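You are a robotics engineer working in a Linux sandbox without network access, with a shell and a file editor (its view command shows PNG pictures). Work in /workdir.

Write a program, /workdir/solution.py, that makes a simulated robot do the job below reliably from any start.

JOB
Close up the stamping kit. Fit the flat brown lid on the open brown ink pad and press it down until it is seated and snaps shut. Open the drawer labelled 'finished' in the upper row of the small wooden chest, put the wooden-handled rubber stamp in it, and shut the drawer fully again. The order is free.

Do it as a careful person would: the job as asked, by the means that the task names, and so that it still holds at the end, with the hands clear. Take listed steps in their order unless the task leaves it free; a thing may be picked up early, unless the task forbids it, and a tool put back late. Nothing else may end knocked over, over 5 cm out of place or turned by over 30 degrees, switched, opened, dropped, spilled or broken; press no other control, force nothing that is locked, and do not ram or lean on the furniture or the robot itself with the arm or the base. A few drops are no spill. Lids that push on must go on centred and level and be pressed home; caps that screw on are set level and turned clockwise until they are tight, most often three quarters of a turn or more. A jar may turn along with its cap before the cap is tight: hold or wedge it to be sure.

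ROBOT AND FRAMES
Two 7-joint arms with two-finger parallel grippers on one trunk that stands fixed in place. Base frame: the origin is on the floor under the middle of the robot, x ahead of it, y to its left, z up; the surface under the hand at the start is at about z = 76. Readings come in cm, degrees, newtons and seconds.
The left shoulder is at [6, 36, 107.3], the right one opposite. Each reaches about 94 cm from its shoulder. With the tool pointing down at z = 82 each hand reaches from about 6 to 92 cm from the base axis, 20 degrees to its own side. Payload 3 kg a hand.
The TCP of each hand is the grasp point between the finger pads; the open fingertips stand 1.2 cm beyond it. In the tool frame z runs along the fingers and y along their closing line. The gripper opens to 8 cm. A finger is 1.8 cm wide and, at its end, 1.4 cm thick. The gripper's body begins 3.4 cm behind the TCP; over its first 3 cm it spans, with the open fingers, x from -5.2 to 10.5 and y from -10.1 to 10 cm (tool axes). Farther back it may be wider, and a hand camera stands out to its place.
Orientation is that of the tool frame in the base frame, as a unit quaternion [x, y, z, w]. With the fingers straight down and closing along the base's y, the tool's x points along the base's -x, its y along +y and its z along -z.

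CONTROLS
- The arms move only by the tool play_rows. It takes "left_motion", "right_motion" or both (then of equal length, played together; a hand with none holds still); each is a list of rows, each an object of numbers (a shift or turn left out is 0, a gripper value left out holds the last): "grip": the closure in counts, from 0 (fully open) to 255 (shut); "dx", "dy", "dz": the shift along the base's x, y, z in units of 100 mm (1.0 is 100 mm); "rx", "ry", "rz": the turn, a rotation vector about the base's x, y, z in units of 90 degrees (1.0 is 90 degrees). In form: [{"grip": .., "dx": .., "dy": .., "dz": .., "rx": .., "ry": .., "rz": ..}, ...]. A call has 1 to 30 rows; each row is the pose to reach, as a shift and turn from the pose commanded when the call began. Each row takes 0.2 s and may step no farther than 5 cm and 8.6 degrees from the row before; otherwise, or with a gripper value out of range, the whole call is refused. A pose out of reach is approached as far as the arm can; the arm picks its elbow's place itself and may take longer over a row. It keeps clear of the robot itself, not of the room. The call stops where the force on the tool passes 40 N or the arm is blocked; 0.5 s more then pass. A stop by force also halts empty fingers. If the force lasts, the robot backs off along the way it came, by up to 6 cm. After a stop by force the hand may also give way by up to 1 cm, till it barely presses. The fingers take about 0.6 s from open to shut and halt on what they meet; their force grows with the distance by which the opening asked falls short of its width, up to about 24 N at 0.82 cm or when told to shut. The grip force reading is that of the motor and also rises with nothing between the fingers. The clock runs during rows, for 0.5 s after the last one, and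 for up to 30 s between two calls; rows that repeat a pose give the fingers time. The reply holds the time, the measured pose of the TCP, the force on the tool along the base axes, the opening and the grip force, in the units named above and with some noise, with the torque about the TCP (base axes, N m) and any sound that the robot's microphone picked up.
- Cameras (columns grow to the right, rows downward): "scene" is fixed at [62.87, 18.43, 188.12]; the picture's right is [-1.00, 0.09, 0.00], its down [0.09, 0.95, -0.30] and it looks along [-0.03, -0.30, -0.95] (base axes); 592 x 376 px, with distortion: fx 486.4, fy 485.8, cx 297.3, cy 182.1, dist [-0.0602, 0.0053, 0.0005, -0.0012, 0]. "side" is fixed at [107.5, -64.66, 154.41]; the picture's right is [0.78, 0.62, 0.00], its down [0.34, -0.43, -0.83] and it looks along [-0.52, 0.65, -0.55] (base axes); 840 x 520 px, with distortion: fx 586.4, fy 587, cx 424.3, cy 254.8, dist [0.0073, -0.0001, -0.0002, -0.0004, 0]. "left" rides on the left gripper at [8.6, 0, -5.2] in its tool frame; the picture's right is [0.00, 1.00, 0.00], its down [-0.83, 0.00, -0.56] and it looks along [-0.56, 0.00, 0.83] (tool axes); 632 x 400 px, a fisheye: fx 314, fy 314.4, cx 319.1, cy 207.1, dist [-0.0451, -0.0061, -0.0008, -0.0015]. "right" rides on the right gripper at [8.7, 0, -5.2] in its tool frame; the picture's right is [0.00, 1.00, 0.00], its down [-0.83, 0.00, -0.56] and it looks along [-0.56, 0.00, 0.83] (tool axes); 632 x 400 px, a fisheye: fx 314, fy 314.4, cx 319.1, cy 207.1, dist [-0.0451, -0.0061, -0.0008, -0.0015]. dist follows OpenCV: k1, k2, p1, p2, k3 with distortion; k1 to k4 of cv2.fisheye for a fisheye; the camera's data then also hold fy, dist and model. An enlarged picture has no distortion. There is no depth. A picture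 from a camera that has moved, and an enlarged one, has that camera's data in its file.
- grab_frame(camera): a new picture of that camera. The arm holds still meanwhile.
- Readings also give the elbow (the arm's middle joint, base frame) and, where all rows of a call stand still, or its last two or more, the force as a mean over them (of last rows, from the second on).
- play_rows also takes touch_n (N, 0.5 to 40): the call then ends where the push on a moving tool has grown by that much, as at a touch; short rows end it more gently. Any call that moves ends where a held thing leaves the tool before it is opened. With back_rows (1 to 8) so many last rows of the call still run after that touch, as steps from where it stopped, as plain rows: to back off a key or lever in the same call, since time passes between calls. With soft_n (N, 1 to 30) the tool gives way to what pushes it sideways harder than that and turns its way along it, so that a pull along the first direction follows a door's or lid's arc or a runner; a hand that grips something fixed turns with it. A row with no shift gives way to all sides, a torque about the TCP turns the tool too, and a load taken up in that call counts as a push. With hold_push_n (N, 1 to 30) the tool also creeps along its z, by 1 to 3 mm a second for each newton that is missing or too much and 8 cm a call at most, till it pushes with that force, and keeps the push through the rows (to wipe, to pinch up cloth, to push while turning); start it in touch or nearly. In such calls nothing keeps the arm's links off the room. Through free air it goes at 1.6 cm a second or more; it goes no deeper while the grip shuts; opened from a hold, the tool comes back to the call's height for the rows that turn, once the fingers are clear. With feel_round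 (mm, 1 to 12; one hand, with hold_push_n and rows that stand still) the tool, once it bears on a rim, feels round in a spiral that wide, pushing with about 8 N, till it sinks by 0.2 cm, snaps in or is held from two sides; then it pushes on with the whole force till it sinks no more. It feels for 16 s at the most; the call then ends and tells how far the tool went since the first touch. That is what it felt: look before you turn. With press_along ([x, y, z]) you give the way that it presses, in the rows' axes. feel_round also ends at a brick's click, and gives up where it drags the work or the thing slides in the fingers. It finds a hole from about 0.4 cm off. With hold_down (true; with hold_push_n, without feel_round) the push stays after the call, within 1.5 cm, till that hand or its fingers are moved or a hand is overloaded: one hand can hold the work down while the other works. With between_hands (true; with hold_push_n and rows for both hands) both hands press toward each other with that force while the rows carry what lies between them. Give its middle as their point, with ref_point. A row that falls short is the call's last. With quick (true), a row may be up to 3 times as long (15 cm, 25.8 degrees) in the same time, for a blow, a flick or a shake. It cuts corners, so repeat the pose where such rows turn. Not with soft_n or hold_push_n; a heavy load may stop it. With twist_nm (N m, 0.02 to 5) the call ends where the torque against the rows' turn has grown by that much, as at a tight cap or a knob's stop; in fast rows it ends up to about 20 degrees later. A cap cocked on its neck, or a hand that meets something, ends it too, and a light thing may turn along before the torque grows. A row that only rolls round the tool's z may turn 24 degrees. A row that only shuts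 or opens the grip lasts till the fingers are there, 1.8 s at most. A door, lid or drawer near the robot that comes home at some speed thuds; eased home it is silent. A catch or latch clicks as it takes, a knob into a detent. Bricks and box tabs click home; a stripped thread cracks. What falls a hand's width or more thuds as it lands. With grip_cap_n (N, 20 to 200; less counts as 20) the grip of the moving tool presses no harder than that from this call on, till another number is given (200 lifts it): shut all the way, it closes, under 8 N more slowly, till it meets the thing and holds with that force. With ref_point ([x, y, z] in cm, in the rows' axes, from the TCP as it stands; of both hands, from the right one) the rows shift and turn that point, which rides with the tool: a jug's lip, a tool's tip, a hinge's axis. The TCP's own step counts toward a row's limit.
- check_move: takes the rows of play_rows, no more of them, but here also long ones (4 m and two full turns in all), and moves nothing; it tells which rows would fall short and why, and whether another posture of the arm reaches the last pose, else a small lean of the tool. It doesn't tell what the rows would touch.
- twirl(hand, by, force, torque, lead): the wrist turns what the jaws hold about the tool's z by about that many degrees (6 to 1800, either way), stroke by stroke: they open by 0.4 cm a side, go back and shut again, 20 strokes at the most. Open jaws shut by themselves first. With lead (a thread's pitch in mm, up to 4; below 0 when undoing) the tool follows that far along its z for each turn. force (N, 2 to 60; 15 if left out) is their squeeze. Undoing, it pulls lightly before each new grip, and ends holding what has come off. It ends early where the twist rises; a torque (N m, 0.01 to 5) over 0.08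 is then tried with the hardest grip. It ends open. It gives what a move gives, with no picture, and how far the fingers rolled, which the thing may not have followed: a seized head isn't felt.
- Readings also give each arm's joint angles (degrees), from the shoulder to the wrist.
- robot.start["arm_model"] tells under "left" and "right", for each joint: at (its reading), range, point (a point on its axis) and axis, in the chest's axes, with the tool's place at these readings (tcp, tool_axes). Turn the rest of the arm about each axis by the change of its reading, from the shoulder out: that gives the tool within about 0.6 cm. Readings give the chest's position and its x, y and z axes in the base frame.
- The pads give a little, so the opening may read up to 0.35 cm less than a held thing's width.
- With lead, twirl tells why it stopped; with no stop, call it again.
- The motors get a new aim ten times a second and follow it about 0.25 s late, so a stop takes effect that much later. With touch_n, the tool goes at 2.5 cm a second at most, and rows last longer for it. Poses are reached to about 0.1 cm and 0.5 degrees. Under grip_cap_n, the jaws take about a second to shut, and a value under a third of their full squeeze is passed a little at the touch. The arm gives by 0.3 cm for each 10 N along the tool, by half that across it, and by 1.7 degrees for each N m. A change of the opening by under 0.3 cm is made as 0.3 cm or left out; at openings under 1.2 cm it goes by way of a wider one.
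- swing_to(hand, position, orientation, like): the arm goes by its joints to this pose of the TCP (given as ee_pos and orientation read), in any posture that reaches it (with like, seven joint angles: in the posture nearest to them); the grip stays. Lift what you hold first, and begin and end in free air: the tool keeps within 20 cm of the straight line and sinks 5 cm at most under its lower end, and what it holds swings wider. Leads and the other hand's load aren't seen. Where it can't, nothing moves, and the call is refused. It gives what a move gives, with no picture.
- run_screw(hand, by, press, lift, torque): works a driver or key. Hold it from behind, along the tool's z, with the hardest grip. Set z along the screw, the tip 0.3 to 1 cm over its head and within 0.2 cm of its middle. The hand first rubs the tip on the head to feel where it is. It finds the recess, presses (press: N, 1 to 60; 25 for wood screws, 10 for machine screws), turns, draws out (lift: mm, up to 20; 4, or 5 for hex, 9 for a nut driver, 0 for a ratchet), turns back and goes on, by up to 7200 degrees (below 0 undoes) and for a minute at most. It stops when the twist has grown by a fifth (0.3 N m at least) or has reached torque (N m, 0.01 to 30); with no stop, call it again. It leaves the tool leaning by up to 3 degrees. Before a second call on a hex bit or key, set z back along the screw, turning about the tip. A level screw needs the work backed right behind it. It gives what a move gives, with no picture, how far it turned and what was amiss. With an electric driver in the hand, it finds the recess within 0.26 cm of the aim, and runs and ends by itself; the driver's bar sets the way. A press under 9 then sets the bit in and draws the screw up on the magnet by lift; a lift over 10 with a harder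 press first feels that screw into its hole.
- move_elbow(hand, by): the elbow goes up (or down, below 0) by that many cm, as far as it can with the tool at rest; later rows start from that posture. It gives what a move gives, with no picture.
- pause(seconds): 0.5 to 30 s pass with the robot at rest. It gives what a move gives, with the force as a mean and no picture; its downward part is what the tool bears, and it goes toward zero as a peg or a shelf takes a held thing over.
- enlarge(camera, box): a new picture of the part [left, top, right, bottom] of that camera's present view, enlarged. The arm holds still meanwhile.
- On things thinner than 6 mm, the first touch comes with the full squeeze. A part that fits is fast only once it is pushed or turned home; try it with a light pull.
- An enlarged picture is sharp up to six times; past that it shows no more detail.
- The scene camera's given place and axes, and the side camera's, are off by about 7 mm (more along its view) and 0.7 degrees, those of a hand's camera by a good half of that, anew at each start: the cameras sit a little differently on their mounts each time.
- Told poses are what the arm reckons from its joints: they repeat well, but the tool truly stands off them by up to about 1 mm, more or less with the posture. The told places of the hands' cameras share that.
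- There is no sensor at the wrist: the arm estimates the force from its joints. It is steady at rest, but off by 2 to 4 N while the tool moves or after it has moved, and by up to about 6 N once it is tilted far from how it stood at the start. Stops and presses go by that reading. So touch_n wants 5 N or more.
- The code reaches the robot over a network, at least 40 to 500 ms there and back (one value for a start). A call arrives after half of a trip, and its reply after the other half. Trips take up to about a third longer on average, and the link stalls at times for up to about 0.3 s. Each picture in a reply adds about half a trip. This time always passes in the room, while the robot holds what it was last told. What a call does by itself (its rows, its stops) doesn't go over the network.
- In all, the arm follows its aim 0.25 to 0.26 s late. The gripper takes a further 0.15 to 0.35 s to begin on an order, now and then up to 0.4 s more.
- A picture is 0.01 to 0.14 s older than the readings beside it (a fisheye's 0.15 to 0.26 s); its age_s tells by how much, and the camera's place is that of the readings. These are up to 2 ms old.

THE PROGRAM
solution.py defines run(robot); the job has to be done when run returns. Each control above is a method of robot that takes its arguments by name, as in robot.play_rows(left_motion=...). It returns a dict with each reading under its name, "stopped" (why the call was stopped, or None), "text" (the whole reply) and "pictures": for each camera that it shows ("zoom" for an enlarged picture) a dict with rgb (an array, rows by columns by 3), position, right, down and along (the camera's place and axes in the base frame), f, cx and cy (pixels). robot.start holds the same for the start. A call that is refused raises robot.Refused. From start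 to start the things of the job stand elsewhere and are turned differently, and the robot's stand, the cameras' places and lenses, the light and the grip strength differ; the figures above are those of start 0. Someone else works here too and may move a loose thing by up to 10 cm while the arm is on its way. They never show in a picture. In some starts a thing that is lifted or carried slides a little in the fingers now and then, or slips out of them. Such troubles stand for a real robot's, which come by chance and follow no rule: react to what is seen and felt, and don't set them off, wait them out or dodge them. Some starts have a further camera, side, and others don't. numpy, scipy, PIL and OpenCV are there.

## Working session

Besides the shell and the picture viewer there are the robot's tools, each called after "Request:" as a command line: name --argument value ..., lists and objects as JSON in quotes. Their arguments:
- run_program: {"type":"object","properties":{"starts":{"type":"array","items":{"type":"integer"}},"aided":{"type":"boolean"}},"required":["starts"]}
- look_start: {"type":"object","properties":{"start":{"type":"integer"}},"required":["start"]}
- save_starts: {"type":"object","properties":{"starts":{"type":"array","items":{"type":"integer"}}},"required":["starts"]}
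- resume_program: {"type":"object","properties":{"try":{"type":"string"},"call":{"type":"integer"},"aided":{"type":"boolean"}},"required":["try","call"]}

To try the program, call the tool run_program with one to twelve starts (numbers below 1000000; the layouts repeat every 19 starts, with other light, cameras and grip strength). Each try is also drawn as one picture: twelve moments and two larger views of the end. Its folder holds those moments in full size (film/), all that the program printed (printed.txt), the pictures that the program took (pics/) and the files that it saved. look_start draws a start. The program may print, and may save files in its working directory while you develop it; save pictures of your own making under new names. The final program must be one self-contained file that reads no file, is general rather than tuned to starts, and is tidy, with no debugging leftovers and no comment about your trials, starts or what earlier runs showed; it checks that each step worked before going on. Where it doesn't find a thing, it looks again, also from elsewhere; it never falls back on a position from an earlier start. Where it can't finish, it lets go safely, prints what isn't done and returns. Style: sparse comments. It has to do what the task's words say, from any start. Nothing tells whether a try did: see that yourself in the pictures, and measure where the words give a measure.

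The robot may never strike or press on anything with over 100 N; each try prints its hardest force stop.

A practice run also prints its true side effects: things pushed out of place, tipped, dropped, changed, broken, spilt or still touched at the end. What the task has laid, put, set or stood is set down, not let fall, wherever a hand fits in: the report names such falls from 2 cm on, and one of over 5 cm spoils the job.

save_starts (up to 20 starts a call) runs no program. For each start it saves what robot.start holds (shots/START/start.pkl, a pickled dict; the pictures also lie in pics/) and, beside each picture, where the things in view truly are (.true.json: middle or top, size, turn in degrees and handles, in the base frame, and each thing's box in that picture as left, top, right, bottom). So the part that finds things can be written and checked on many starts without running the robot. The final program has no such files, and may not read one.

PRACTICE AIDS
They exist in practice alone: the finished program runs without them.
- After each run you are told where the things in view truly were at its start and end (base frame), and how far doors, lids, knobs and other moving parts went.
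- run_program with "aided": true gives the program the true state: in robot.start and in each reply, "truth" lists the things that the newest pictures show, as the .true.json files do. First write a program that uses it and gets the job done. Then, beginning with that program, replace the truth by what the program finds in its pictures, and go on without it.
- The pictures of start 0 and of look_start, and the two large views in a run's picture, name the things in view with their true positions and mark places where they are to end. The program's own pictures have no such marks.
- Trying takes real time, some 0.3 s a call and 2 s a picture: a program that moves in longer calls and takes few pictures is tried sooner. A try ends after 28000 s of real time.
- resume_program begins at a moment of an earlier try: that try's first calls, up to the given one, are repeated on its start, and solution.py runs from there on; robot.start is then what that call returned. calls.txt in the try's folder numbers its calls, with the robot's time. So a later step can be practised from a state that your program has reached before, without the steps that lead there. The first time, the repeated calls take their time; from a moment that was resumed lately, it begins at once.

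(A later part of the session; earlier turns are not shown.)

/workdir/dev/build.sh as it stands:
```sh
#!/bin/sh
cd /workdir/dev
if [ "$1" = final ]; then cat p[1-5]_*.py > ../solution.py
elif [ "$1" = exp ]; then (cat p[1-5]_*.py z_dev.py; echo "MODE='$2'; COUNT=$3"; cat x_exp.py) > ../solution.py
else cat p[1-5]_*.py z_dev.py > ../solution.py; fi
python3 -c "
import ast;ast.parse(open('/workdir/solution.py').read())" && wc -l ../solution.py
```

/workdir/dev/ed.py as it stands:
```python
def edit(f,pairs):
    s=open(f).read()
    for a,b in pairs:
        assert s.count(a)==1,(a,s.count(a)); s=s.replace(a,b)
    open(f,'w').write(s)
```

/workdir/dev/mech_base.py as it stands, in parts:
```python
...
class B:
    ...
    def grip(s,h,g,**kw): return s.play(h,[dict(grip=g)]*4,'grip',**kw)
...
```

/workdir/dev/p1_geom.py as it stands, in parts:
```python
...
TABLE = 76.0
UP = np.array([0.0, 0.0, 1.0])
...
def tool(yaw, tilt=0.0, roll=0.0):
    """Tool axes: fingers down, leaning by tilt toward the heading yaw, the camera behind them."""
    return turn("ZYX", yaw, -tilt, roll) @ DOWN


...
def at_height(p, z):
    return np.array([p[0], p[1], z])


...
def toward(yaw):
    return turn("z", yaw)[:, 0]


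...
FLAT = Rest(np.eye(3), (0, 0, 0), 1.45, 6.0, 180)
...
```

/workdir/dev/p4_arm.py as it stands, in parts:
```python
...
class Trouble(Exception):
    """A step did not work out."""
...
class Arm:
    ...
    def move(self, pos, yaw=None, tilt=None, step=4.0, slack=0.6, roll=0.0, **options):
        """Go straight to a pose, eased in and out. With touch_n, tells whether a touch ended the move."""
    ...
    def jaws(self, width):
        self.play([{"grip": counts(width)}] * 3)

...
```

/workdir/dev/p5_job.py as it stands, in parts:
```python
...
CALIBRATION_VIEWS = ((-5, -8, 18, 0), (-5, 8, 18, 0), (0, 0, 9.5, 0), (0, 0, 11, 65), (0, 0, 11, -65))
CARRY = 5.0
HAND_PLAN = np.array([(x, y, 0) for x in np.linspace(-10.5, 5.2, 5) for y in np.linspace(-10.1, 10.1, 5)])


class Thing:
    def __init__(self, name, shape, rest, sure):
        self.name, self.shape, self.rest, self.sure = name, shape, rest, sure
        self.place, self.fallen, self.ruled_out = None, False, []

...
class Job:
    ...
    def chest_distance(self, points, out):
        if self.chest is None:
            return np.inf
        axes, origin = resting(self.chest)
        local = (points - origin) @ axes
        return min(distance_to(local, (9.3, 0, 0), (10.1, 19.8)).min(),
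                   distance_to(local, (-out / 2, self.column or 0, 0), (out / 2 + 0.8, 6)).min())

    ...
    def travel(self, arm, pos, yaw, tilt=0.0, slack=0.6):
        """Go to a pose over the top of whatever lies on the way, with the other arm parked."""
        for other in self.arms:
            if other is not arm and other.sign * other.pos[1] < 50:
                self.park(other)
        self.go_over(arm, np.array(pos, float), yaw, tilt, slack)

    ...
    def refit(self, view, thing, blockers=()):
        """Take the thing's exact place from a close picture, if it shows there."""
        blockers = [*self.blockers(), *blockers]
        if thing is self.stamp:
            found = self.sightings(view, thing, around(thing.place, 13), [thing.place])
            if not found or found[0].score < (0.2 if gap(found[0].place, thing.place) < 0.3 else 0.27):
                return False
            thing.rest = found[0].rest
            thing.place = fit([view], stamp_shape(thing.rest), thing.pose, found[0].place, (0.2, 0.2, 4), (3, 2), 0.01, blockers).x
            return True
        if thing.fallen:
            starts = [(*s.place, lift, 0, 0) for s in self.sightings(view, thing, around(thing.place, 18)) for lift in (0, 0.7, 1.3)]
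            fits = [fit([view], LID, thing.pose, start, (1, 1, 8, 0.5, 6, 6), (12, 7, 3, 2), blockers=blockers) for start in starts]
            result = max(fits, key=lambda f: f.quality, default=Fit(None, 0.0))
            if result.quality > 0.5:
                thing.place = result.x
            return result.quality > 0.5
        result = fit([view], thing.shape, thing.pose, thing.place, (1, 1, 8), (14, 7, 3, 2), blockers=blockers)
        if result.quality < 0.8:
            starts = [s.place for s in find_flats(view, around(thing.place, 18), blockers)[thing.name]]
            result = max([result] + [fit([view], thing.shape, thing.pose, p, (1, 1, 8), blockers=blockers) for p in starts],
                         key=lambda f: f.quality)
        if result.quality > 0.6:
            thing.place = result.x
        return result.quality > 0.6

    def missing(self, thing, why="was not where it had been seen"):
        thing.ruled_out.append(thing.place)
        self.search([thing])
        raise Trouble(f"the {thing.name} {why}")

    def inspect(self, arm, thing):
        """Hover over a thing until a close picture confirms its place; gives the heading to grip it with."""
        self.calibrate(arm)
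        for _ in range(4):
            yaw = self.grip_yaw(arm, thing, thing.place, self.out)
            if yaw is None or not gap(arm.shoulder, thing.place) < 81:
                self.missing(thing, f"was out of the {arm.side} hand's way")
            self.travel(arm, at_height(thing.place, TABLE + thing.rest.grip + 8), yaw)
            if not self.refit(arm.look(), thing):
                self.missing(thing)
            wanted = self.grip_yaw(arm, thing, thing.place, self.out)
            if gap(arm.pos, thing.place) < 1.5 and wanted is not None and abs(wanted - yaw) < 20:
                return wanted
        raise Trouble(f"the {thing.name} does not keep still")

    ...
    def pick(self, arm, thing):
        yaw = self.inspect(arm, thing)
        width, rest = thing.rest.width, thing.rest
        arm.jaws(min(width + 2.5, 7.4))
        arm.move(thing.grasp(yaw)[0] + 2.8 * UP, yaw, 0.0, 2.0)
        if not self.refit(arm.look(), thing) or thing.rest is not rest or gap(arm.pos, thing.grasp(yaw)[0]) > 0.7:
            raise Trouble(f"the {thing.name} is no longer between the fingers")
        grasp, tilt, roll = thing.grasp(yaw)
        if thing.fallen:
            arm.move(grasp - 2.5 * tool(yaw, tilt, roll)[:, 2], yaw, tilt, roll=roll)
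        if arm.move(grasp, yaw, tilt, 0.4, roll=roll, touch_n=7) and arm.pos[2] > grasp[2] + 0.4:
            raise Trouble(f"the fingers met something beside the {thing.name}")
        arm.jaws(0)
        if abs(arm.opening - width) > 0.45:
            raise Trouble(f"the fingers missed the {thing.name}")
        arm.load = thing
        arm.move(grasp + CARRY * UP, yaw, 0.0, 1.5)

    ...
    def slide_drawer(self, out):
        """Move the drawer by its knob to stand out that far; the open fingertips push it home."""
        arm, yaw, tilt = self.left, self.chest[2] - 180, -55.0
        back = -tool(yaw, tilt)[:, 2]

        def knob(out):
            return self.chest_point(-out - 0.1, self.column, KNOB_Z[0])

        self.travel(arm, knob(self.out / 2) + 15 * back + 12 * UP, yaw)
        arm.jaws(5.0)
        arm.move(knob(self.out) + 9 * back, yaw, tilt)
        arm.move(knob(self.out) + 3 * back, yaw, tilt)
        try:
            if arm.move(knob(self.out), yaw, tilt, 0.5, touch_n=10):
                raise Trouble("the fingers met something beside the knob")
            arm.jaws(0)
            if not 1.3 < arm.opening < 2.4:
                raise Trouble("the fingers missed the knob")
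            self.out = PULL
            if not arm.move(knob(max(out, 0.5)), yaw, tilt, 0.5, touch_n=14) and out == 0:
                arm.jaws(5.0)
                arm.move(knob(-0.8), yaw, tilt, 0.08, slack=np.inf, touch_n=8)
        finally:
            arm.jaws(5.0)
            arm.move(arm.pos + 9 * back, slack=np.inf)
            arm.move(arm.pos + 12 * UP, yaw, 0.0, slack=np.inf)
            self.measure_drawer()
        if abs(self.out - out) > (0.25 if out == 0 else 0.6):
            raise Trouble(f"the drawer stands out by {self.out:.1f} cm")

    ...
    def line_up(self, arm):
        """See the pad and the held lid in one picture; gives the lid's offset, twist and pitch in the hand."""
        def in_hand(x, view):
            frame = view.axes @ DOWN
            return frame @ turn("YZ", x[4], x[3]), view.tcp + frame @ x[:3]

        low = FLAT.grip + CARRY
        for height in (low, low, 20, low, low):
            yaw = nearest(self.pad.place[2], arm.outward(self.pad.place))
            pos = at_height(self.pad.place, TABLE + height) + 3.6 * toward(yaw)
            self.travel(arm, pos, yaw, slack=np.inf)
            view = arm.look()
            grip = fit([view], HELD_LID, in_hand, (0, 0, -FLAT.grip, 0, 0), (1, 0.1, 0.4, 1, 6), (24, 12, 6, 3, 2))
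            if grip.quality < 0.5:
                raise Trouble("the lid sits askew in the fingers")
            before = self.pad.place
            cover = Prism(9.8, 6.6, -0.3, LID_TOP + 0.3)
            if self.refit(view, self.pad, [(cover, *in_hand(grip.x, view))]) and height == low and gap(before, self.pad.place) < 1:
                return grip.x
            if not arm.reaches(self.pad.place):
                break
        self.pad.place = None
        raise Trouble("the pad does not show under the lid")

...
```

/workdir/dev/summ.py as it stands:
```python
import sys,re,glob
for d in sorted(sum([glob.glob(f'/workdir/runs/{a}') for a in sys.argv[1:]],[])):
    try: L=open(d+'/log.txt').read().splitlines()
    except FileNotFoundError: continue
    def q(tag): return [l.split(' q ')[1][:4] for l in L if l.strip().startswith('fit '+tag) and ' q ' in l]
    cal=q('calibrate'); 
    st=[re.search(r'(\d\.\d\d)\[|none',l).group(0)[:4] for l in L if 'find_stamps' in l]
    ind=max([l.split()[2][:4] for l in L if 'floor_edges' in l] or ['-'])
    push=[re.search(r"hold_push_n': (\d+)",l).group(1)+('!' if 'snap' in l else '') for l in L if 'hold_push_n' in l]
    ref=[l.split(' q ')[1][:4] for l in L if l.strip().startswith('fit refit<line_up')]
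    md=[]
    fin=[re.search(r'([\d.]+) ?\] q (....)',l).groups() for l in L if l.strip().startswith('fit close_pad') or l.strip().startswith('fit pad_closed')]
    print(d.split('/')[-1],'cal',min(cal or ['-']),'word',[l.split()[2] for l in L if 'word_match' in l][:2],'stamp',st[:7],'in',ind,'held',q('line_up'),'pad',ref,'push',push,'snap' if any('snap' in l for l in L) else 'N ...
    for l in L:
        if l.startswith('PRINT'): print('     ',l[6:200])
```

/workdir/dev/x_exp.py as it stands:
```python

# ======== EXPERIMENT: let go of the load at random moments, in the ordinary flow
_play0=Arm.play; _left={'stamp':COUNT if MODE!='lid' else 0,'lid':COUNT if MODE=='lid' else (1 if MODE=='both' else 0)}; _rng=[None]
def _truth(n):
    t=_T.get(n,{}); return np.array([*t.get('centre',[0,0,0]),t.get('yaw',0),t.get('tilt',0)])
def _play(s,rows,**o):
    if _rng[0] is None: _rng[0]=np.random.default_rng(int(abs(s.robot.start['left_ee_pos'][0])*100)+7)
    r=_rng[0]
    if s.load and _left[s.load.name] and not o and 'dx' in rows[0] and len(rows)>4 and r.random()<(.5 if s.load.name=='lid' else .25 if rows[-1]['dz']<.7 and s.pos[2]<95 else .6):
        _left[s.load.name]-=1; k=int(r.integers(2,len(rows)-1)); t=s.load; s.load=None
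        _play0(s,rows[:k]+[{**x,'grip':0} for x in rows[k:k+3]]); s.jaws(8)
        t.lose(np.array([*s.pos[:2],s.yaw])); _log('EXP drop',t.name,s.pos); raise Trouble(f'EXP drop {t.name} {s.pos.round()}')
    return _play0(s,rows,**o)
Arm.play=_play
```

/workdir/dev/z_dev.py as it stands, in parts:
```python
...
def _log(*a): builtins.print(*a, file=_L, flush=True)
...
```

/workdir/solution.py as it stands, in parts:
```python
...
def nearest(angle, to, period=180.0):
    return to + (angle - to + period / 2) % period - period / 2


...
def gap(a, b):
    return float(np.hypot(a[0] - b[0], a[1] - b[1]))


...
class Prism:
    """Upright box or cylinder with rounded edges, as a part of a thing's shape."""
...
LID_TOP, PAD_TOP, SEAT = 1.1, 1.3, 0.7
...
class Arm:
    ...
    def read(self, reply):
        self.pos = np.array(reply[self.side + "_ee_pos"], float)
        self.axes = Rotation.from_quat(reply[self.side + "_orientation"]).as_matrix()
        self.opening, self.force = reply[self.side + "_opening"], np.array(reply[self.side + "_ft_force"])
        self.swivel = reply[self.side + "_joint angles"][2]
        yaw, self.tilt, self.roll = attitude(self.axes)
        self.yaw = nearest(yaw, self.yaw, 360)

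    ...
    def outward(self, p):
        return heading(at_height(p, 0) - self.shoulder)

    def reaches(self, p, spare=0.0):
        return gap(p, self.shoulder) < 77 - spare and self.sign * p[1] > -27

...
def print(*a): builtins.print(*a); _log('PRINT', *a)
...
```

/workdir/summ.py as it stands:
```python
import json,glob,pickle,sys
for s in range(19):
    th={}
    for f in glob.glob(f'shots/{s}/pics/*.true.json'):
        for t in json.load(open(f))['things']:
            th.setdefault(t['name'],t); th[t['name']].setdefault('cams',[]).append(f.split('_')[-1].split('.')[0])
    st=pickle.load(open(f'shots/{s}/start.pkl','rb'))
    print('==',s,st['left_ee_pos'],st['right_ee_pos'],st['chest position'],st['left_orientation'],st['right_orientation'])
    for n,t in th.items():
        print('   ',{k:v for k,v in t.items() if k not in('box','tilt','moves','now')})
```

View /workdir/tmp/a.png

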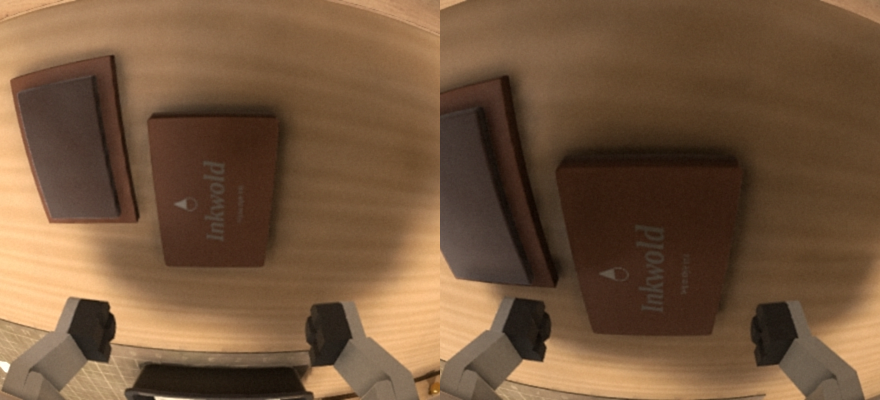

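```bash
cd /workdir/dev; python3 - <<'E'
from ed import edit
edit('p5_job.py',[
("CARRY = 5.0\n","""CARRY = 5.0
# Grips to try in turn where a neighbour is in the fingers' way: shift along the thing, as a share of its width, and extra opening.
GRIPS = ((0.0, 2.5), (0.0, 0.7), (0.5, 0.7), (-0.5, 0.7))
"""),
("self.place, self.fallen, self.ruled_out = None, False, []","self.place, self.fallen, self.ruled_out, self.bumps = None, False, [], 0"),
("""        arm.jaws(min(width + 2.5, 7.4))
""","""        shift, room = GRIPS[thing.bumps % len(GRIPS)]
        arm.jaws(min(width + room, 7.4))
"""),
("""        if thing.fallen:
            arm.move(grasp - 2.5 * tool(yaw, tilt, roll)[:, 2], yaw, tilt, roll=roll)
        if arm.move(grasp, yaw, tilt, 0.4, roll=roll, touch_n=7) and arm.pos[2] > grasp[2] + 0.4:
            raise""","""        if thing.fallen:
            axes = tool(yaw, tilt, roll)
            grasp = grasp + shift * (width if rest is FLAT else 1.5) * axes[:, 0]
            arm.move(grasp - 2.5 * axes[:, 2], yaw, tilt, roll=roll)
        if arm.move(grasp, yaw, tilt, 0.4, roll=roll, touch_n=7) and arm.pos[2] > grasp[2] + (0.65 if thing.fallen else 0.4):
            thing.fallen, thing.bumps = True, thing.bumps + 1
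            raise"""),
("""        arm.load = thing
""","""        arm.load, thing.bumps = thing, 0
"""),
("""            if not arm.move(knob(max(out, 0.5)), yaw, tilt, 0.5, touch_n=14) and out == 0:
                arm.jaws(5.0)
                arm.move(knob(-0.8), yaw, tilt, 0.08, slack=np.inf, touch_n=8)
""","""            if not arm.move(knob(max(out, 0.8)), yaw, tilt, 0.5, touch_n=14) and out == 0:
                arm.move(knob(0.1), yaw, tilt, 0.12, touch_n=14)
                arm.jaws(5.0)
                arm.move(knob(-0.7), yaw, tilt, 0.08, slack=np.inf, touch_n=8)
"""),
])
E
./build.sh; grep -n '^#1[34][0-9]' ../runs/017_start0/log.txt | grep -i 'jaws<travel\|let_go' | cut -c1-100
```

```text
1149 ../solution.py
190:#137 t291 jaws<travel r [ 54.13 -12.14  82.69] yaw 1.1 z [-0.  0.] F [1.4 0.3 1.5] op 8.01 0.0 q
193:#138 t292 jaws<let_go l [ 36.06  54.03 120.03] yaw -0.2 z [-0. -0.] F [-0.1 -1.3  1.9] op 7.0 0.
194:#139 t294 jaws<let_go r [ 54.13 -12.14  82.69] yaw 1.1 z [-0.  0.] F [1.5 0.2 1.4] op 7.0 0.1 q 
195:#140 t296 let_go<<module> r [ 54.15 -12.21  90.74] yaw 1.1 z [-0.  0.] F [ 1.3 -0.8 -0.9] op 7.0
```

Request:
resume_program --try "017_start0" --call 140 --aided true

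```text
start 0: the program ran to its end; ended at 793 s after 235 calls; force stops 0; side effects: none; picture: runs/018_start0/film.png
truly, at the start (base frame, cm): dye ink pad middle [50.0, -25.1, 76.6], turned 4.0 degrees; finished drawer middle [90.1, 3.7, 89.1], slid to 0.0 (shut 0.0, open 12.0); rubber stamp middle [50.4, -34.9, 78.9], turned 161.0 degrees
truly, at the end (base frame, cm): dye ink pad middle [50.1, -25.0, 76.6], turned 4.0 degrees; finished drawer middle [90.2, 3.7, 89.1], slid to -0.0 (shut 0.0, open 12.0); rubber stamp middle [95.1, 1.7, 90.1], turned 92.0 degrees
truly, parts that move: finished drawer slides from 0 (shut) to 120 (open) mm: 0 at the start, 0 to 117.6 on the way, -0 at the end; magnets drawer slides from 0 (shut) to 120 (open) mm: 0 at the start, 0 to 0 on the way, 0 at the end; circles drawer slides from 0 (shut) to 120 (open) mm: 0 at the start, 0 to 0 on the way, 0 at the end; domes drawer slides from 0 (shut) to 120 (open) mm: 0 at the start, 0 to 0 on the way, 0 at the end; rings drawer slides from 0 (shut) to 120 (open) mm: 0 at the start, 0 to 0.1 on the way, 0.1 at the end; caps drawer slides from 0 (shut) to 120 (open) mm: 0 at the start, 0 to 0.1 on the way, 0.1 at the end
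putting the stamp in the drawer: the lid was not where it had been seen
putting the stamp in the drawer: the stamp was not where it had been seen
putting the stamp in the drawer: the right arm fell short
putting the stamp in the drawer: the right arm fell short
putting the stamp in the drawer: the right arm fell short
putting the stamp in the drawer: the right arm fell short
putting the stamp in the drawer: the right arm fell short
putting the stamp in the drawer: the right arm fell short
NOT DONE: putting the stamp in the drawer
closing the ink pad: the fingers met something beside the lid
```

```bash
cd /workdir; grep -m1 -B8 'fell short' runs/018_start0/log.txt | cut -c1-220; grep -m1 -A60 'met something beside' runs/018_start0/log.txt | grep 'touch_n\|jaws<pick\|snap\|close_pad<<' | cut -c1-190 | sed 's/ q \[[^]]*\]//'; tail -3 runs/018_start0/log.txt
```

```text
      fit calibrate<inspect [ 50.37 -25.4    3.77] q 0.99 mount [ 0.    0.01  0.   -0.05 -0.27 -0.45] 0.1s
#106 t522 travel<calibrate r [ 50.4  -25.36  87.03] yaw 78.6 z [-0.  0.] F [ 0.7  0.5 -0.9] op 7.0 0.0 q [-1, 6, 14, 146, -3, 28, -63]   
#107 grab_frame calibrate<inspect view 36
      fit calibrate<inspect [ 50.   -25.11   3.8 ] q 0.98 mount [ 0.37 -0.23 -0.17 -0.05 -0.26 -0.45] 0.2s
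#108 t528 travel<calibrate r [ 50.01 -25.12  87.01] yaw -51.1 z [ 0. -0.] F [ 1.   0.4 -0.1] op 7.0 0.0 q [10, 6, 4, 146, -1, 28, 66]   
#109 grab_frame calibrate<inspect view 37
      fit calibrate<inspect [ 50.   -25.11   3.77] q 0.99 mount [ 0.37 -0.24 -0.18 -0.06 -0.27 -0.45] 0.2s
#110 t532 travel<inspect r [ 30.25 -27.01  88.78] yaw -7.5 z [-0. -0.] F [1.6 0.8 0. ] op 7.0 0.1 q [-35, -83, 82, 174, 81, 84, -21]   
PRINT putting the stamp in the drawer: the right arm fell short
#199 t731 jaws<pick r [ 52.74 -17.34  85.39] yaw 1.8 z [0. 0.] F [-1.2 -0.7  1.2] op 6.7 0.1   
#203 t737 pick<bring_near r [ 52.73 -17.25  77.94] yaw 1.7 z [ 0.   -0.01] F [0.5 0.4 0.2] op 6.7 0.0 {'touch_n': 7} row 10 (right hand): TOUCH 
#204 t739 jaws<pick r [ 52.73 -17.26  77.94] yaw 1.7 z [ 0.   -0.01] F [0.3 0.3 0.3] op 5.97 24.0   
#208 t747 set_down<put_back r [56.53 -4.52 78.21] yaw 0.1 z [0. 0.] F [-0.6  0.2  0.8] op 5.97 24.5 {'touch_n': 8}  
#209 t749 set_down<put_back r [56.55 -4.51 77.96] yaw -0.0 z [ 0. -0.] F [-0.3  0.5  0. ] op 5.97 24.0 {'touch_n': 6} row 7 (right hand): TOUCH 
#216 t759 jaws<pick r [56.47 -4.52 85.36] yaw 0.2 z [-0. -0.] F [-0.1 -0.6 -0.3] op 7.46 0.1   
#219 t764 pick<close_pad r [56.48 -4.63 77.45] yaw 0.6 z [ 0. -0.] F [1.  1.2 1. ] op 7.46 0.1 {'touch_n': 7}  
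#220 t766 jaws<pick r [56.48 -4.63 77.45] yaw 0.6 z [0. 0.] F [0.9 1.1 1. ] op 6.0 23.6   
#227 t779 press_on<close_pad r [ 50.11 -24.96  78.29] yaw 3.9 z [0. 0.] F [1.1 0.3 2.3] op 6.0 23.8 {'touch_n': 6} row 15 (right hand): TOUCH 
#228 t781 press_on<close_pad r [ 50.09 -25.    78.15] yaw 3.8 z [-0.  0.] F [-0.2 -0.6 12.7] op 6.0 24.6 {'hold_push_n': 12}  snap
#231 t786 close_pad<<module> r [ 50.02 -24.98  87.21] yaw 3.9 z [-0.  0.] F [ 0.2  0.  -0.1] op 7.0 0.1   
#232 grab_frame close_pad<<module> view 54
      fit close_pad<<module> [ 49.94 -25.03   3.59   0.86] q 0.89 0.0s
TRUE ink pad lid {'centre': [50.1, -25.0, 77.3], 'yaw': -176.0, 'tilt': 0, 'foot_top_z': [76.7, 77.8]}
TRUE dye ink pad {'centre': [50.1, -25.0, 76.6], 'yaw': 4.0, 'tilt': 0, 'foot_top_z': [76.0, 77.3]}
TRUE rubber stamp {'centre': [95.1, 1.7, 90.1], 'yaw': 92.0, 'tilt': 0, 'foot_top_z': [87.1, 93.0]}
```

```bash
cd /workdir/dev; python3 - <<'E'
from ed import edit
edit('p5_job.py',[
("self.travel(arm, at_height(thing.place, TABLE + thing.rest.grip + 8), yaw)","self.travel(arm, at_height(thing.place, TABLE + thing.rest.grip + 8), yaw, slack=np.inf)"),
('raise Trouble(f"the {thing.name} does not keep still")','self.missing(thing, "could not be got under the hand")'),
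])
E
cp x_exp.py x_drop.py; cat > x_exp.py <<'E'

# ======== EXPERIMENT: remembered places are made wrong, as if the things had been moved
_done=set(); _rng=[None]
def _shake(job,thing,key):
    if _rng[0] is None: _rng[0]=np.random.default_rng(int(abs(job.left.robot.start['left_ee_pos'][0])*100)+7)
    if key in _done: return
    _done.add(key); r=_rng[0]
    while True:
        d=toward(r.uniform(0,360))*r.uniform(3,10)+UP*r.uniform(-35,35)
        if job.chest_distance(thing.place+d,0)>12: break
    thing.place=thing.place+d; _log('EXP shake',key,d)
def _hook(name,f):
    g=getattr(Job,name)
    def w(s,*a,**k): f(s,*a); return g(s,*a,**k)
    setattr(Job,name,w)
_hook('line_up',lambda s,arm:_shake(s,s.pad,'line'))
_hook('inspect',lambda s,arm,t:_shake(s,t,'inspect '+t.name))
_hook('calibrate',lambda s,arm:_shake(s,s.lid,'cal'))
_hook('press_on',lambda s,arm,g:_shake(s,s.pad,'press') if COUNT else None)
E
./build.sh exp shake 1
```

```text
1169 ../solution.py
```

Request:
run_program --starts '[1,2,4,8,12,18]' --aided true

```text
start 1: the program ran to its end; ended at 378 s after 195 calls; force stops 0; side effects: none; picture: runs/019_start1/film.png
truly, at the start (base frame, cm): dye ink pad middle [49.4, -2.5, 76.6], turned 159.0 degrees; finished drawer middle [90.1, 8.7, 89.1], slid to 0.0 (shut 0.0, open 12.0); rubber stamp middle [65.6, -15.8, 78.9], turned 65.0 degrees
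truly, at the end (base frame, cm): dye ink pad middle [49.5, -2.5, 76.6], turned 159.0 degrees; finished drawer middle [90.2, 8.7, 89.1], slid to -0.0 (shut 0.0, open 12.0); rubber stamp middle [89.4, 8.6, 90.1], turned 90.0 degrees
truly, parts that move: finished drawer slides from 0 (shut) to 120 (open) mm: 0 at the start, 0 to 118.1 on the way, -0 at the end; magnets drawer slides from 0 (shut) to 120 (open) mm: 0 at the start, 0 to 0 on the way, 0 at the end; circles drawer slides from 0 (shut) to 120 (open) mm: 0 at the start, 0 to 0 on the way, 0 at the end; domes drawer slides from 0 (shut) to 120 (open) mm: 0 at the start, 0 to 0 on the way, 0 at the end; rings drawer slides from 0 (shut) to 120 (open) mm: 0 at the start, 0 to 0.1 on the way, 0.1 at the end; caps drawer slides from 0 (shut) to 120 (open) mm: 0 at the start, 0 to 0.1 on the way, 0.1 at the end
closing the ink pad: the pad does not show under the lid

start 2: the program ran to its end; ended at 420 s after 209 calls; force stops 0; side effects: none; picture: runs/019_start2/film.png
truly, at the start (base frame, cm): dye ink pad middle [36.6, 14.4, 76.6], turned 39.0 degrees; finished drawer middle [80.1, 13.7, 89.1], slid to 0.0 (shut 0.0, open 12.0); rubber stamp middle [34.3, -24.2, 78.9], turned -15.0 degrees
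truly, at the end (base frame, cm): dye ink pad middle [36.5, 14.5, 76.6], turned 39.0 degrees; finished drawer middle [80.2, 13.7, 89.1], slid to -0.0 (shut 0.0, open 12.0); rubber stamp middle [84.9, 14.7, 90.1], turned 89.0 degrees
truly, parts that move: finished drawer slides from 0 (shut) to 120 (open) mm: 0 at the start, 0 to 117.4 on the way, -0 at the end; circles drawer slides from 0 (shut) to 120 (open) mm: 0 at the start, 0 to 0 on the way, 0 at the end; rings drawer slides from 0 (shut) to 120 (open) mm: 0 at the start, 0 to 0 on the way, 0 at the end; magnets drawer slides from 0 (shut) to 120 (open) mm: 0 at the start, 0 to 0.2 on the way, 0.2 at the end; domes drawer slides from 0 (shut) to 120 (open) mm: 0 at the start, 0 to 0 on the way, 0 at the end; caps drawer slides from 0 (shut) to 120 (open) mm: 0 at the start, 0 to 0 on the way, 0 at the end
closing the ink pad: the lid was not where it had been seen
closing the ink pad: the pad does not show under the lid
closing the ink pad: the pad does not show under the lid

start 4: the program ran to its end; ended at 326 s after 164 calls; force stops 0; side effects: none; picture: runs/019_start4/film.png
truly, at the start (base frame, cm): dye ink pad middle [46.1, -12.3, 76.6], turned -24.0 degrees; finished drawer middle [85.1, 13.7, 89.1], slid to 0.0 (shut 0.0, open 12.0); rubber stamp middle [50.4, -24.6, 78.9], turned -127.0 degrees
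truly, at the end (base frame, cm): dye ink pad middle [45.4, -11.7, 76.6], turned -25.0 degrees; finished drawer middle [85.2, 13.6, 89.1], slid to 0.01 (shut 0.0, open 12.0); rubber stamp middle [84.3, 13.5, 90.1], turned -90.0 degrees
truly, parts that move: finished drawer slides from 0 (shut) to 120 (open) mm: 0 at the start, 0 to 117.9 on the way, 0.1 at the end; circles drawer slides from 0 (shut) to 120 (open) mm: 0 at the start, 0 to 0 on the way, 0 at the end; magnets drawer slides from 0 (shut) to 120 (open) mm: 0 at the start, 0 to 0 on the way, 0 at the end; domes drawer slides from 0 (shut) to 120 (open) mm: 0 at the start, 0 to 0 on the way, 0 at the end; rings drawer slides from 0 (shut) to 120 (open) mm: 0 at the start, 0 to 0.2 on the way, 0.2 at the end; caps drawer slides from 0 (shut) to 120 (open) mm: 0 at the start, 0 to 0.2 on the way, 0.2 at the end
closing the ink pad: the pad was not where it had been seen
closing the ink pad: the pad does not show under the lid

start 8: the program ran to its end; ended at 480 s after 208 calls; force stops 0; side effects: none; picture: runs/019_start8/film.png
truly, at the start (base frame, cm): dye ink pad middle [47.1, -14.4, 76.6], turned -140.0 degrees; finished drawer middle [85.1, 3.7, 89.1], slid to 0.0 (shut 0.0, open 12.0); rubber stamp middle [57.2, -6.6, 78.9], turned 114.0 degrees
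truly, at the end (base frame, cm): dye ink pad middle [47.1, -14.1, 76.6], turned -141.0 degrees; finished drawer middle [85.1, 3.7, 89.1], slid to -0.0 (shut 0.0, open 12.0); rubber stamp middle [84.1, 3.6, 90.1], turned 91.0 degrees
truly, parts that move: finished drawer slides from 0 (shut) to 120 (open) mm: 0 at the start, 0 to 118.3 on the way, -0 at the end; circles drawer slides from 0 (shut) to 120 (open) mm: 0 at the start, 0 to 0 on the way, 0 at the end; rings drawer slides from 0 (shut) to 120 (open) mm: 0 at the start, 0 to 0.1 on the way, 0.1 at the end; magnets drawer slides from 0 (shut) to 120 (open) mm: 0 at the start, 0 to 0 on the way, 0 at the end; domes drawer slides from 0 (shut) to 120 (open) mm: 0 at the start, 0 to 0 on the way, 0 at the end; caps drawer slides from 0 (shut) to 120 (open) mm: 0 at the start, 0 to 0.1 on the way, 0.1 at the end
putting the stamp in the drawer: the stamp was out of the left hand's way
closing the ink pad: the lid was not where it had been seen
closing the ink pad: the pad does not show under the lid
closing the ink pad: the pad does not show under the lid

start 12: the program ran to its end; ended at 522 s after 232 calls; force stops 0; side effects: none; picture: runs/019_start12/film.png
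truly, at the start (base frame, cm): dye ink pad middle [54.8, -8.1, 76.6], turned -79.0 degrees; finished drawer middle [85.1, 3.7, 89.1], slid to 0.0 (shut 0.0, open 12.0); rubber stamp middle [56.5, -38.0, 78.9], turned 39.0 degrees
truly, at the end (base frame, cm): dye ink pad middle [54.5, -7.8, 76.6], turned -79.0 degrees; finished drawer middle [85.2, 3.7, 89.1], slid to -0.0 (shut 0.0, open 12.0); rubber stamp middle [84.3, 3.8, 90.1], turned 90.0 degrees
truly, parts that move: finished drawer slides from 0 (shut) to 120 (open) mm: 0 at the start, 0 to 117.6 on the way, -0 at the end; circles drawer slides from 0 (shut) to 120 (open) mm: 0 at the start, 0 to 0 on the way, 0 at the end; rings drawer slides from 0 (shut) to 120 (open) mm: 0 at the start, 0 to 0 on the way, 0 at the end; magnets drawer slides from 0 (shut) to 120 (open) mm: 0 at the start, 0 to 0 on the way, 0 at the end; domes drawer slides from 0 (shut) to 120 (open) mm: 0 at the start, 0 to 0 on the way, 0 at the end; caps drawer slides from 0 (shut) to 120 (open) mm: 0 at the start, 0 to 0 on the way, 0 at the end; punch lever turns from 0 (shut) to 14 (open) degrees: -0 at the start, -0 to -0 on the way, -0 at the end; lighter safety switch slides from 0 (shut) to 5 (open) mm: 0 at the start, 0 to 0 on the way, 0 at the end
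closing the ink pad: the pad was not where it had been seen
closing the ink pad: the lid was not where it had been seen
closing the ink pad: the lid slipped out of the fingers
closing the ink pad: the lid slipped out of the fingers

start 18: the program ran to its end; ended at 431 s after 217 calls; force stops 0; side effects: none; picture: runs/019_start18/film.png
truly, at the start (base frame, cm): dye ink pad middle [56.1, 7.7, 76.6], turned -110.0 degrees; finished drawer middle [90.1, 3.7, 89.1], slid to 0.0 (shut 0.0, open 12.0); rubber stamp middle [50.3, -36.9, 78.9], turned -145.0 degrees
truly, at the end (base frame, cm): dye ink pad middle [56.5, 7.5, 76.6], turned -110.0 degrees; finished drawer middle [90.1, 3.7, 89.1], slid to -0.0 (shut 0.0, open 12.0); rubber stamp middle [89.1, 3.6, 90.1], turned -90.0 degrees
truly, parts that move: finished drawer slides from 0 (shut) to 120 (open) mm: 0 at the start, 0 to 117.3 on the way, -0 at the end; circles drawer slides from 0 (shut) to 120 (open) mm: 0 at the start, 0 to 0 on the way, 0 at the end; magnets drawer slides from 0 (shut) to 120 (open) mm: 0 at the start, 0 to 0 on the way, 0 at the end; domes drawer slides from 0 (shut) to 120 (open) mm: 0 at the start, 0 to 0 on the way, 0 at the end; rings drawer slides from 0 (shut) to 120 (open) mm: 0 at the start, 0 to 0.1 on the way, 0.1 at the end; caps drawer slides from 0 (shut) to 120 (open) mm: 0 at the start, 0 to 0.1 on the way, 0.1 at the end
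closing the ink pad: the pad was not where it had been seen
closing the ink pad: the lid slipped out of the fingers
closing the ink pad: the fingers met something beside the lid
closing the ink pad: the fingers met something beside the lid
```

```bash
cd /workdir; python3 dev/summ.py '019*' | tr -d "'" | grep -v '^  ' | sed 's/word.*in / in /' | cut -c1-230; for s in 1 2 18; do echo == $s; grep -A100 'EXP shake line' runs/019_start$s/log.txt | grep -v 'grab_frame\|jaws<let' | cut -c1-150 | sed 's/ q \[[^]]*\]//; s/ z \[[^]]*\]//' | head -$([ $s = 18 ] && echo 42 || echo 19); done; grep -c 'slide_drawer.*thud' runs/019*/log.txt
```

```text
019_start1 cal 0.79  in 0.35 held [0.87, 0.88, 0.94, 0.88, 0.89, 0.96, 0.92, 0.92, 0.95, 0.96] pad [0.12, 0.13, 0.12, 0.12, 0.14, 0.97, 0.01, 0.02, 0.07, 0.95, 1.00] push [12!] snap [(0.83, 0.93)]
019_start12 cal 0.98  in 0.30 held [0.96, 0.98, 0.99, 0.83, 0.88] pad [0.29, 0.30, 0.21, 0.86, 1.00, 1.00] push [12!] snap [(0.75, 1.00)]
019_start18 cal 0.80  in 0.33 held [0.98, 0.98, 0.91, 1.00, 0.98, 0.97, 0.99] pad [0.18, 0.17, 0.05, 0.88, 1.00, 0.13, 0.14, 1.00] push [12!] snap [(0.73, 0.99)]
019_start2 cal 0.92  in 0.32 held [0.97, 0.98, 0.98, 0.96, 0.96, 0.88, 0.95, 0.99, 0.96, 0.96, 0.98, 0.93] pad [0.29, 0.28, 0.16, 0.27, 0.29, 1.00, 0.42, 0.29, 0.13, 0.31, 0.29, 1.00] push [12, 19, 26, 30, 12!] snap [(0.72, 1.00)]
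019_start4 cal 0.93  in 0.34 held [0.91, 0.75, 0.96, 0.93, 0.89, 0.90, 0.77, 0.86, 0.91, 0.96] pad [0.30, 0.33, 0.18, 0.92, 0.99, 0.21, 0.22, 0.16, 0.20, 0.18, 0.99] push [12, 19, 26, 30, 12!] snap [(0.73, 1.00)]
019_start8 cal 0.96  in 0.29 held [1.00, 1.00, 0.98, 0.98, 1.00, 1.00, 0.98, 0.96, 0.96, 0.96, 0.98, 0.97] pad [0.29, 0.29, 0.12, 0.26, 0.24, 0.99, 0.09, 0.09, 0.10, 0.19, 0.12, 0.08, 0.99] push [12, 19, 26, 30, 12!] snap [(0.7, 0
== 1
EXP shake line [ 3.98 -7.68  1.9 ]
#129 t264 travel<line_up l [ 56.82 -11.37  82.46] yaw -19.2 F [ 1.   2.  -0.2] op 6.0 19.9   
      fit line_up<close_pad [ 0.09 -0.01 -1.37  0.85 -1.46] q 0.87 0.0s
      fit refit<line_up [ 52.92 -10.   153.58] q 0.12 0.0s
      find_flats refit<line_up lid none pad none 0.3s
#131 t266 travel<line_up l [ 56.81 -11.36  82.47] yaw -18.6 F [ 0.1  1.5 -0.3] op 6.0 20.1   
      fit line_up<close_pad [ 0.09 -0.01 -1.37  0.69 -1.4 ] q 0.88 0.0s
      fit refit<line_up [ 52.69 -10.01 152.03] q 0.13 0.0s
      find_flats refit<line_up lid none pad none 0.3s
#133 t268 travel<line_up l [ 56.78 -11.33  95.98] yaw -18.8 F [-0.4 -1.7 -1.4] op 6.0 19.8   
      fit line_up<close_pad [ 0.11 -0.04 -1.5   0.04  0.16] q 0.94 0.0s
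      fit refit<line_up [ 53.44  -9.94 158.05] q 0.12 0.0s
      find_flats refit<line_up lid none pad none 0.3s
#135 t271 travel<line_up l [ 56.81 -11.38  82.42] yaw -18.8 F [-0.3 -1.2  1.5] op 6.0 19.6   
      fit line_up<close_pad [ 0.09  0.01 -1.39  0.79 -1.54] q 0.88 0.0s
      fit refit<line_up [ 53.08 -10.09 153.16] q 0.12 0.0s
      find_flats refit<line_up lid none pad none 0.3s
#137 t273 travel<line_up l [ 56.81 -11.38  82.44] yaw -18.8 F [-0.3 -1.3  1.7] op 6.0 20.1   
      fit line_up<close_pad [ 0.09  0.01 -1.39  0.79 -1.46] q 0.89 0.0s
== 2
EXP shake line [ 3.05  1.5  16.57]
#106 t224 travel<line_up l [42.94 18.64 82.44] yaw 42.3 F [ 1.4  0.2 -1.8] op 5.97 35.2   
#107 t226 travel<line_up l [41.69 18.91 82.44] yaw 55.6 F [ 0.7  0.8 -1.1] op 5.97 35.6   
      fit line_up<close_pad [ 0.19  0.12 -1.48 -0.    0.64] q 0.97 0.0s
      fit refit<line_up [39.34 16.31 64.12] q 0.29 0.0s
      find_flats refit<line_up lid none pad none 0.3s
#109 t228 travel<line_up l [41.68 18.89 82.43] yaw 55.2 F [-0.1  0.7 -1.3] op 5.97 34.3   
      fit line_up<close_pad [ 0.19  0.12 -1.48  0.02  0.68] q 0.98 0.0s
      fit refit<line_up [39.52 16.59 63.78] q 0.28 0.0s
      find_flats refit<line_up lid none pad none 0.3s
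#111 t231 travel<line_up l [41.73 18.84 96.01] yaw 55.2 F [ 0.7  1.5 -1.5] op 5.97 35.2   
      fit line_up<close_pad [ 0.23  0.1  -1.51  0.05  0.56] q 0.98 0.0s
      fit refit<line_up [39.52 16.68 60.92] q 0.16 0.0s
      find_flats refit<line_up lid none pad none 0.3s
#113 t234 travel<line_up l [41.75 18.95 82.44] yaw 55.2 F [ 1.5  1.1 -0.7] op 5.97 34.9   
      fit line_up<close_pad [ 0.22  0.14 -1.48  0.06  0.45] q 0.96 0.0s
      fit refit<line_up [39.42 16.29 61.84] q 0.27 0.0s
      find_flats refit<line_up lid none pad none 0.3s
#115 t236 travel<line_up l [41.75 18.95 82.45] yaw 55.5 F [ 1.5  0.6 -0.1] op 5.97 35.1   
== 18
EXP shake line [ 3.69  4.84 34.45]
#127 t271 travel<line_up l [60.74  9.03 82.48] yaw -76.4 F [-1.1 -0.6 -0.2] op 5.98 38.2   
      fit line_up<close_pad [ 0.07 -0.07 -1.43 -0.08  0.15] q 0.98 0.0s
      fit refit<line_up [ 59.88  12.45 104.45] q 0.18 0.0s
      find_flats refit<line_up lid none pad none 0.3s
#129 t273 travel<line_up l [60.69  8.93 82.48] yaw -76.4 F [-1.4 -0.1  0. ] op 5.98 38.0   
      fit line_up<close_pad [ 0.06 -0.05 -1.45 -0.11  0.15] q 0.98 0.0s
      fit refit<line_up [ 59.74  12.64 106.78] q 0.17 0.0s
      find_flats refit<line_up lid none pad none 0.3s
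#131 t275 travel<line_up l [60.74  8.91 95.99] yaw -76.4 F [-0.6 -0.6 -1.9] op 5.98 38.7   
      fit line_up<close_pad [ 0.06 -0.09 -1.44 -0.26  0.  ] q 0.91 0.0s
      fit refit<line_up [ 59.44  12.75 107.45] q 0.05 0.0s
      find_flats refit<line_up lid none pad 0.82[56.33  8.19 67.5 ]w6.0 0.3s
      fit refit<line_up [56.23  7.61 69.36] q 0.88 0.0s
#133 t278 travel<line_up l [54.91  4.16 82.41] yaw -110.2 F [ 0.4 -0.2 -0.3] op 5.94 36.6   
      fit line_up<close_pad [ 0.08 -0.03 -2.11 -0.28 -0.65] q 1.00 0.0s
      fit refit<line_up [56.1   7.54 69.36] q 1.00 0.0s
EXP shake press [ 6.91 -3.51 -5.93]
#135 t280 travel<press_on l [63.07  4.13 82.44] yaw -116.2 F [-1.9 -0.1 -0.2] op 5.94 36.0   
#136 t282 travel<press_on l [62.99  4.08 82.45] yaw -116.7 F [-1.  -0.6 -1.1] op 5.94 36.9   
#137 t283 press_on<close_pad l [63.09  4.   80.6 ] yaw -116.2 F [-1.3 -0.6 -0.8] op 5.94 35.9   
#138 t284 press_on<close_pad l [63.07  4.13 80.09] yaw -116.2 F [-1.  -2.1 -0.3] op 5.94 36.6   
#139 t289 press_on<close_pad l [63.07  4.04 78.28] yaw -116.2 F [-1.  -1.2  0.6] op 5.94 36.5 {'touch_
#140 t291 press_on<close_pad l [63.05  4.01 81.78] yaw -116.2 F [-0.3 -1.7 -0.6] op 5.94 35.4   
#141 t292 travel<line_up l [63.04  4.01 82.47] yaw -116.2 F [-1.8 -0.7 -0.7] op 5.94 36.1   
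#142 t294 travel<line_up l [61.39  0.8  82.43] yaw -116.4 F [-0.2 -0.8 -0.7] op 5.94 35.9   
      fit line_up<close_pad [ 0.02 -0.   -2.11 -0.22 -0.85] q 0.98 0.0s
      fit refit<line_up [62.88  3.92 59.79] q 0.13 0.0s
      find_flats refit<line_up lid none pad none 0.3s
#144 t296 travel<line_up l [61.4   0.8  82.45] yaw -116.7 F [-0.4 -1.1 -0.7] op 5.94 36.7   
      fit line_up<close_pad [ 0.    0.02 -2.12 -0.36 -0.76] q 0.97 0.0s
      fit refit<line_up [63.09  4.1  63.63] q 0.14 0.0s
      find_flats refit<line_up lid none pad none 0.3s
#146 t298 travel<line_up l [61.38  0.76 89.89] yaw -116.8 F [-2.4 -0.6 -0.9] op 0.94 0.0  row 4 (left ha
PRINT closing the ink pad: the lid slipped out of the fingers
#149 t306 travel<overlook l [ 57.97  -4.25 107.97] yaw -0.0 F [-1.4 -0.3 -1.5] op 6.95 0.1   
#151 t311 travel<inspect l [61.36  0.77 85.53] yaw -116.7 F [-0.6  0.   0.3] op 6.95 0.1   
      find_fallen_lid sightings<refit 0.79[61.63  1.26 60.  ]w6.0 0.1s
      fit refit<inspect [61.19  0.75 62.97  0.    0.55 -0.27] q 1.00 0.0s
      fit refit<inspect [61.19  0.75 62.97  0.01  0.57 -0.29] q 1.00 0.0s
      fit refit<inspect [61.19  0.75 62.98  0.01  0.59 -0.29] q 1.00 0.0s
#153 t313 jaws<pick l [61.36  0.77 85.53] yaw -116.7 F [-0.6  0.   0.2] op 7.34 0.1   
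runs/019_start1/log.txt:0
runs/019_start12/log.txt:0
runs/019_start18/log.txt:0
runs/019_start2/log.txt:0
runs/019_start4/log.txt:0
runs/019_start8/log.txt:0
```

```bash
cd /workdir/dev; python3 - <<'E'
from ed import edit
edit('p5_job.py',[
("""        low = FLAT.grip + CARRY
        for height in (low, low, 20, low, low):
            yaw = nearest(self.pad.place[2], arm.outward(self.pad.place))
            pos = at_height(self.pad.place, TABLE + height) + 3.6 * toward(yaw)
            self.travel(arm, pos, yaw, slack=np.inf)
""","""        for _ in range(3):
            before = self.pad.place
            yaw = nearest(before[2], arm.outward(before))
            self.travel(arm, at_height(before, TABLE + FLAT.grip + CARRY) + 3.6 * toward(yaw), yaw, slack=np.inf)
"""),
("""            before = self.pad.place
            cover = Prism(9.8, 6.6, -0.3, LID_TOP + 0.3)
            if self.refit(view, self.pad, [(cover, *in_hand(grip.x, view))]) and height == low and gap(before, self.pad.place) < 1:
                return grip.x
            if not arm.reaches(self.pad.place):
                break
""","""            cover = (Prism(9.8, 6.6, -0.3, LID_TOP + 0.3), *in_hand(grip.x, view))
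            if not self.refit(view, self.pad, [cover]):
                break
            if gap(before, self.pad.place) < 1:
                return grip.x
"""),
])
E
./build.sh final; cd ..; python3 -m pyflakes solution.py 2>&1 | head; awk 'length>120' solution.py | wc -l; python3 - <<'E'
import re,ast
s=open('/workdir/solution.py').read()
t=ast.parse(s)
names=[n.name for n in ast.walk(t) if isinstance(n,(ast.FunctionDef,ast.ClassDef))]
for n in t.body:
    if isinstance(n,ast.Assign):
        for x in ast.walk(n.targets[0]):
            if isinstance(x,ast.Name): names.append(x.id)
print([n for n in names if len(re.findall(r'\b'+n+r'\b',s))<2])
E
awk 'length>120 {print FILENAME": "FNR": "length}' dev/p[1-5]_*.py | tr '\n' ' '
```

```text
1092 ../solution.py
python3.13: No module named pyflakes
17
['run']
dev/p1_geom.py: 109: 125 dev/p2_view.py: 27: 122 dev/p2_view.py: 40: 121 dev/p2_view.py: 59: 121 dev/p2_view.py: 122: 128 dev/p2_view.py: 133: 122 dev/p3_find.py: 40: 122 dev/p3_find.py: 75: 121 dev/p3_find.py: 185: 132 dev/p4_arm.py: 61: 128 dev/p5_job.py: 8: 131 dev/p5_job.py: 153: 131 dev/p5_job.py: 156: 133 dev/p5_job.py: 157: 132 dev/p5_job.py: 165: 124 dev/p5_job.py: 207: 124 dev/p5_job.py: 282: 125 
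```

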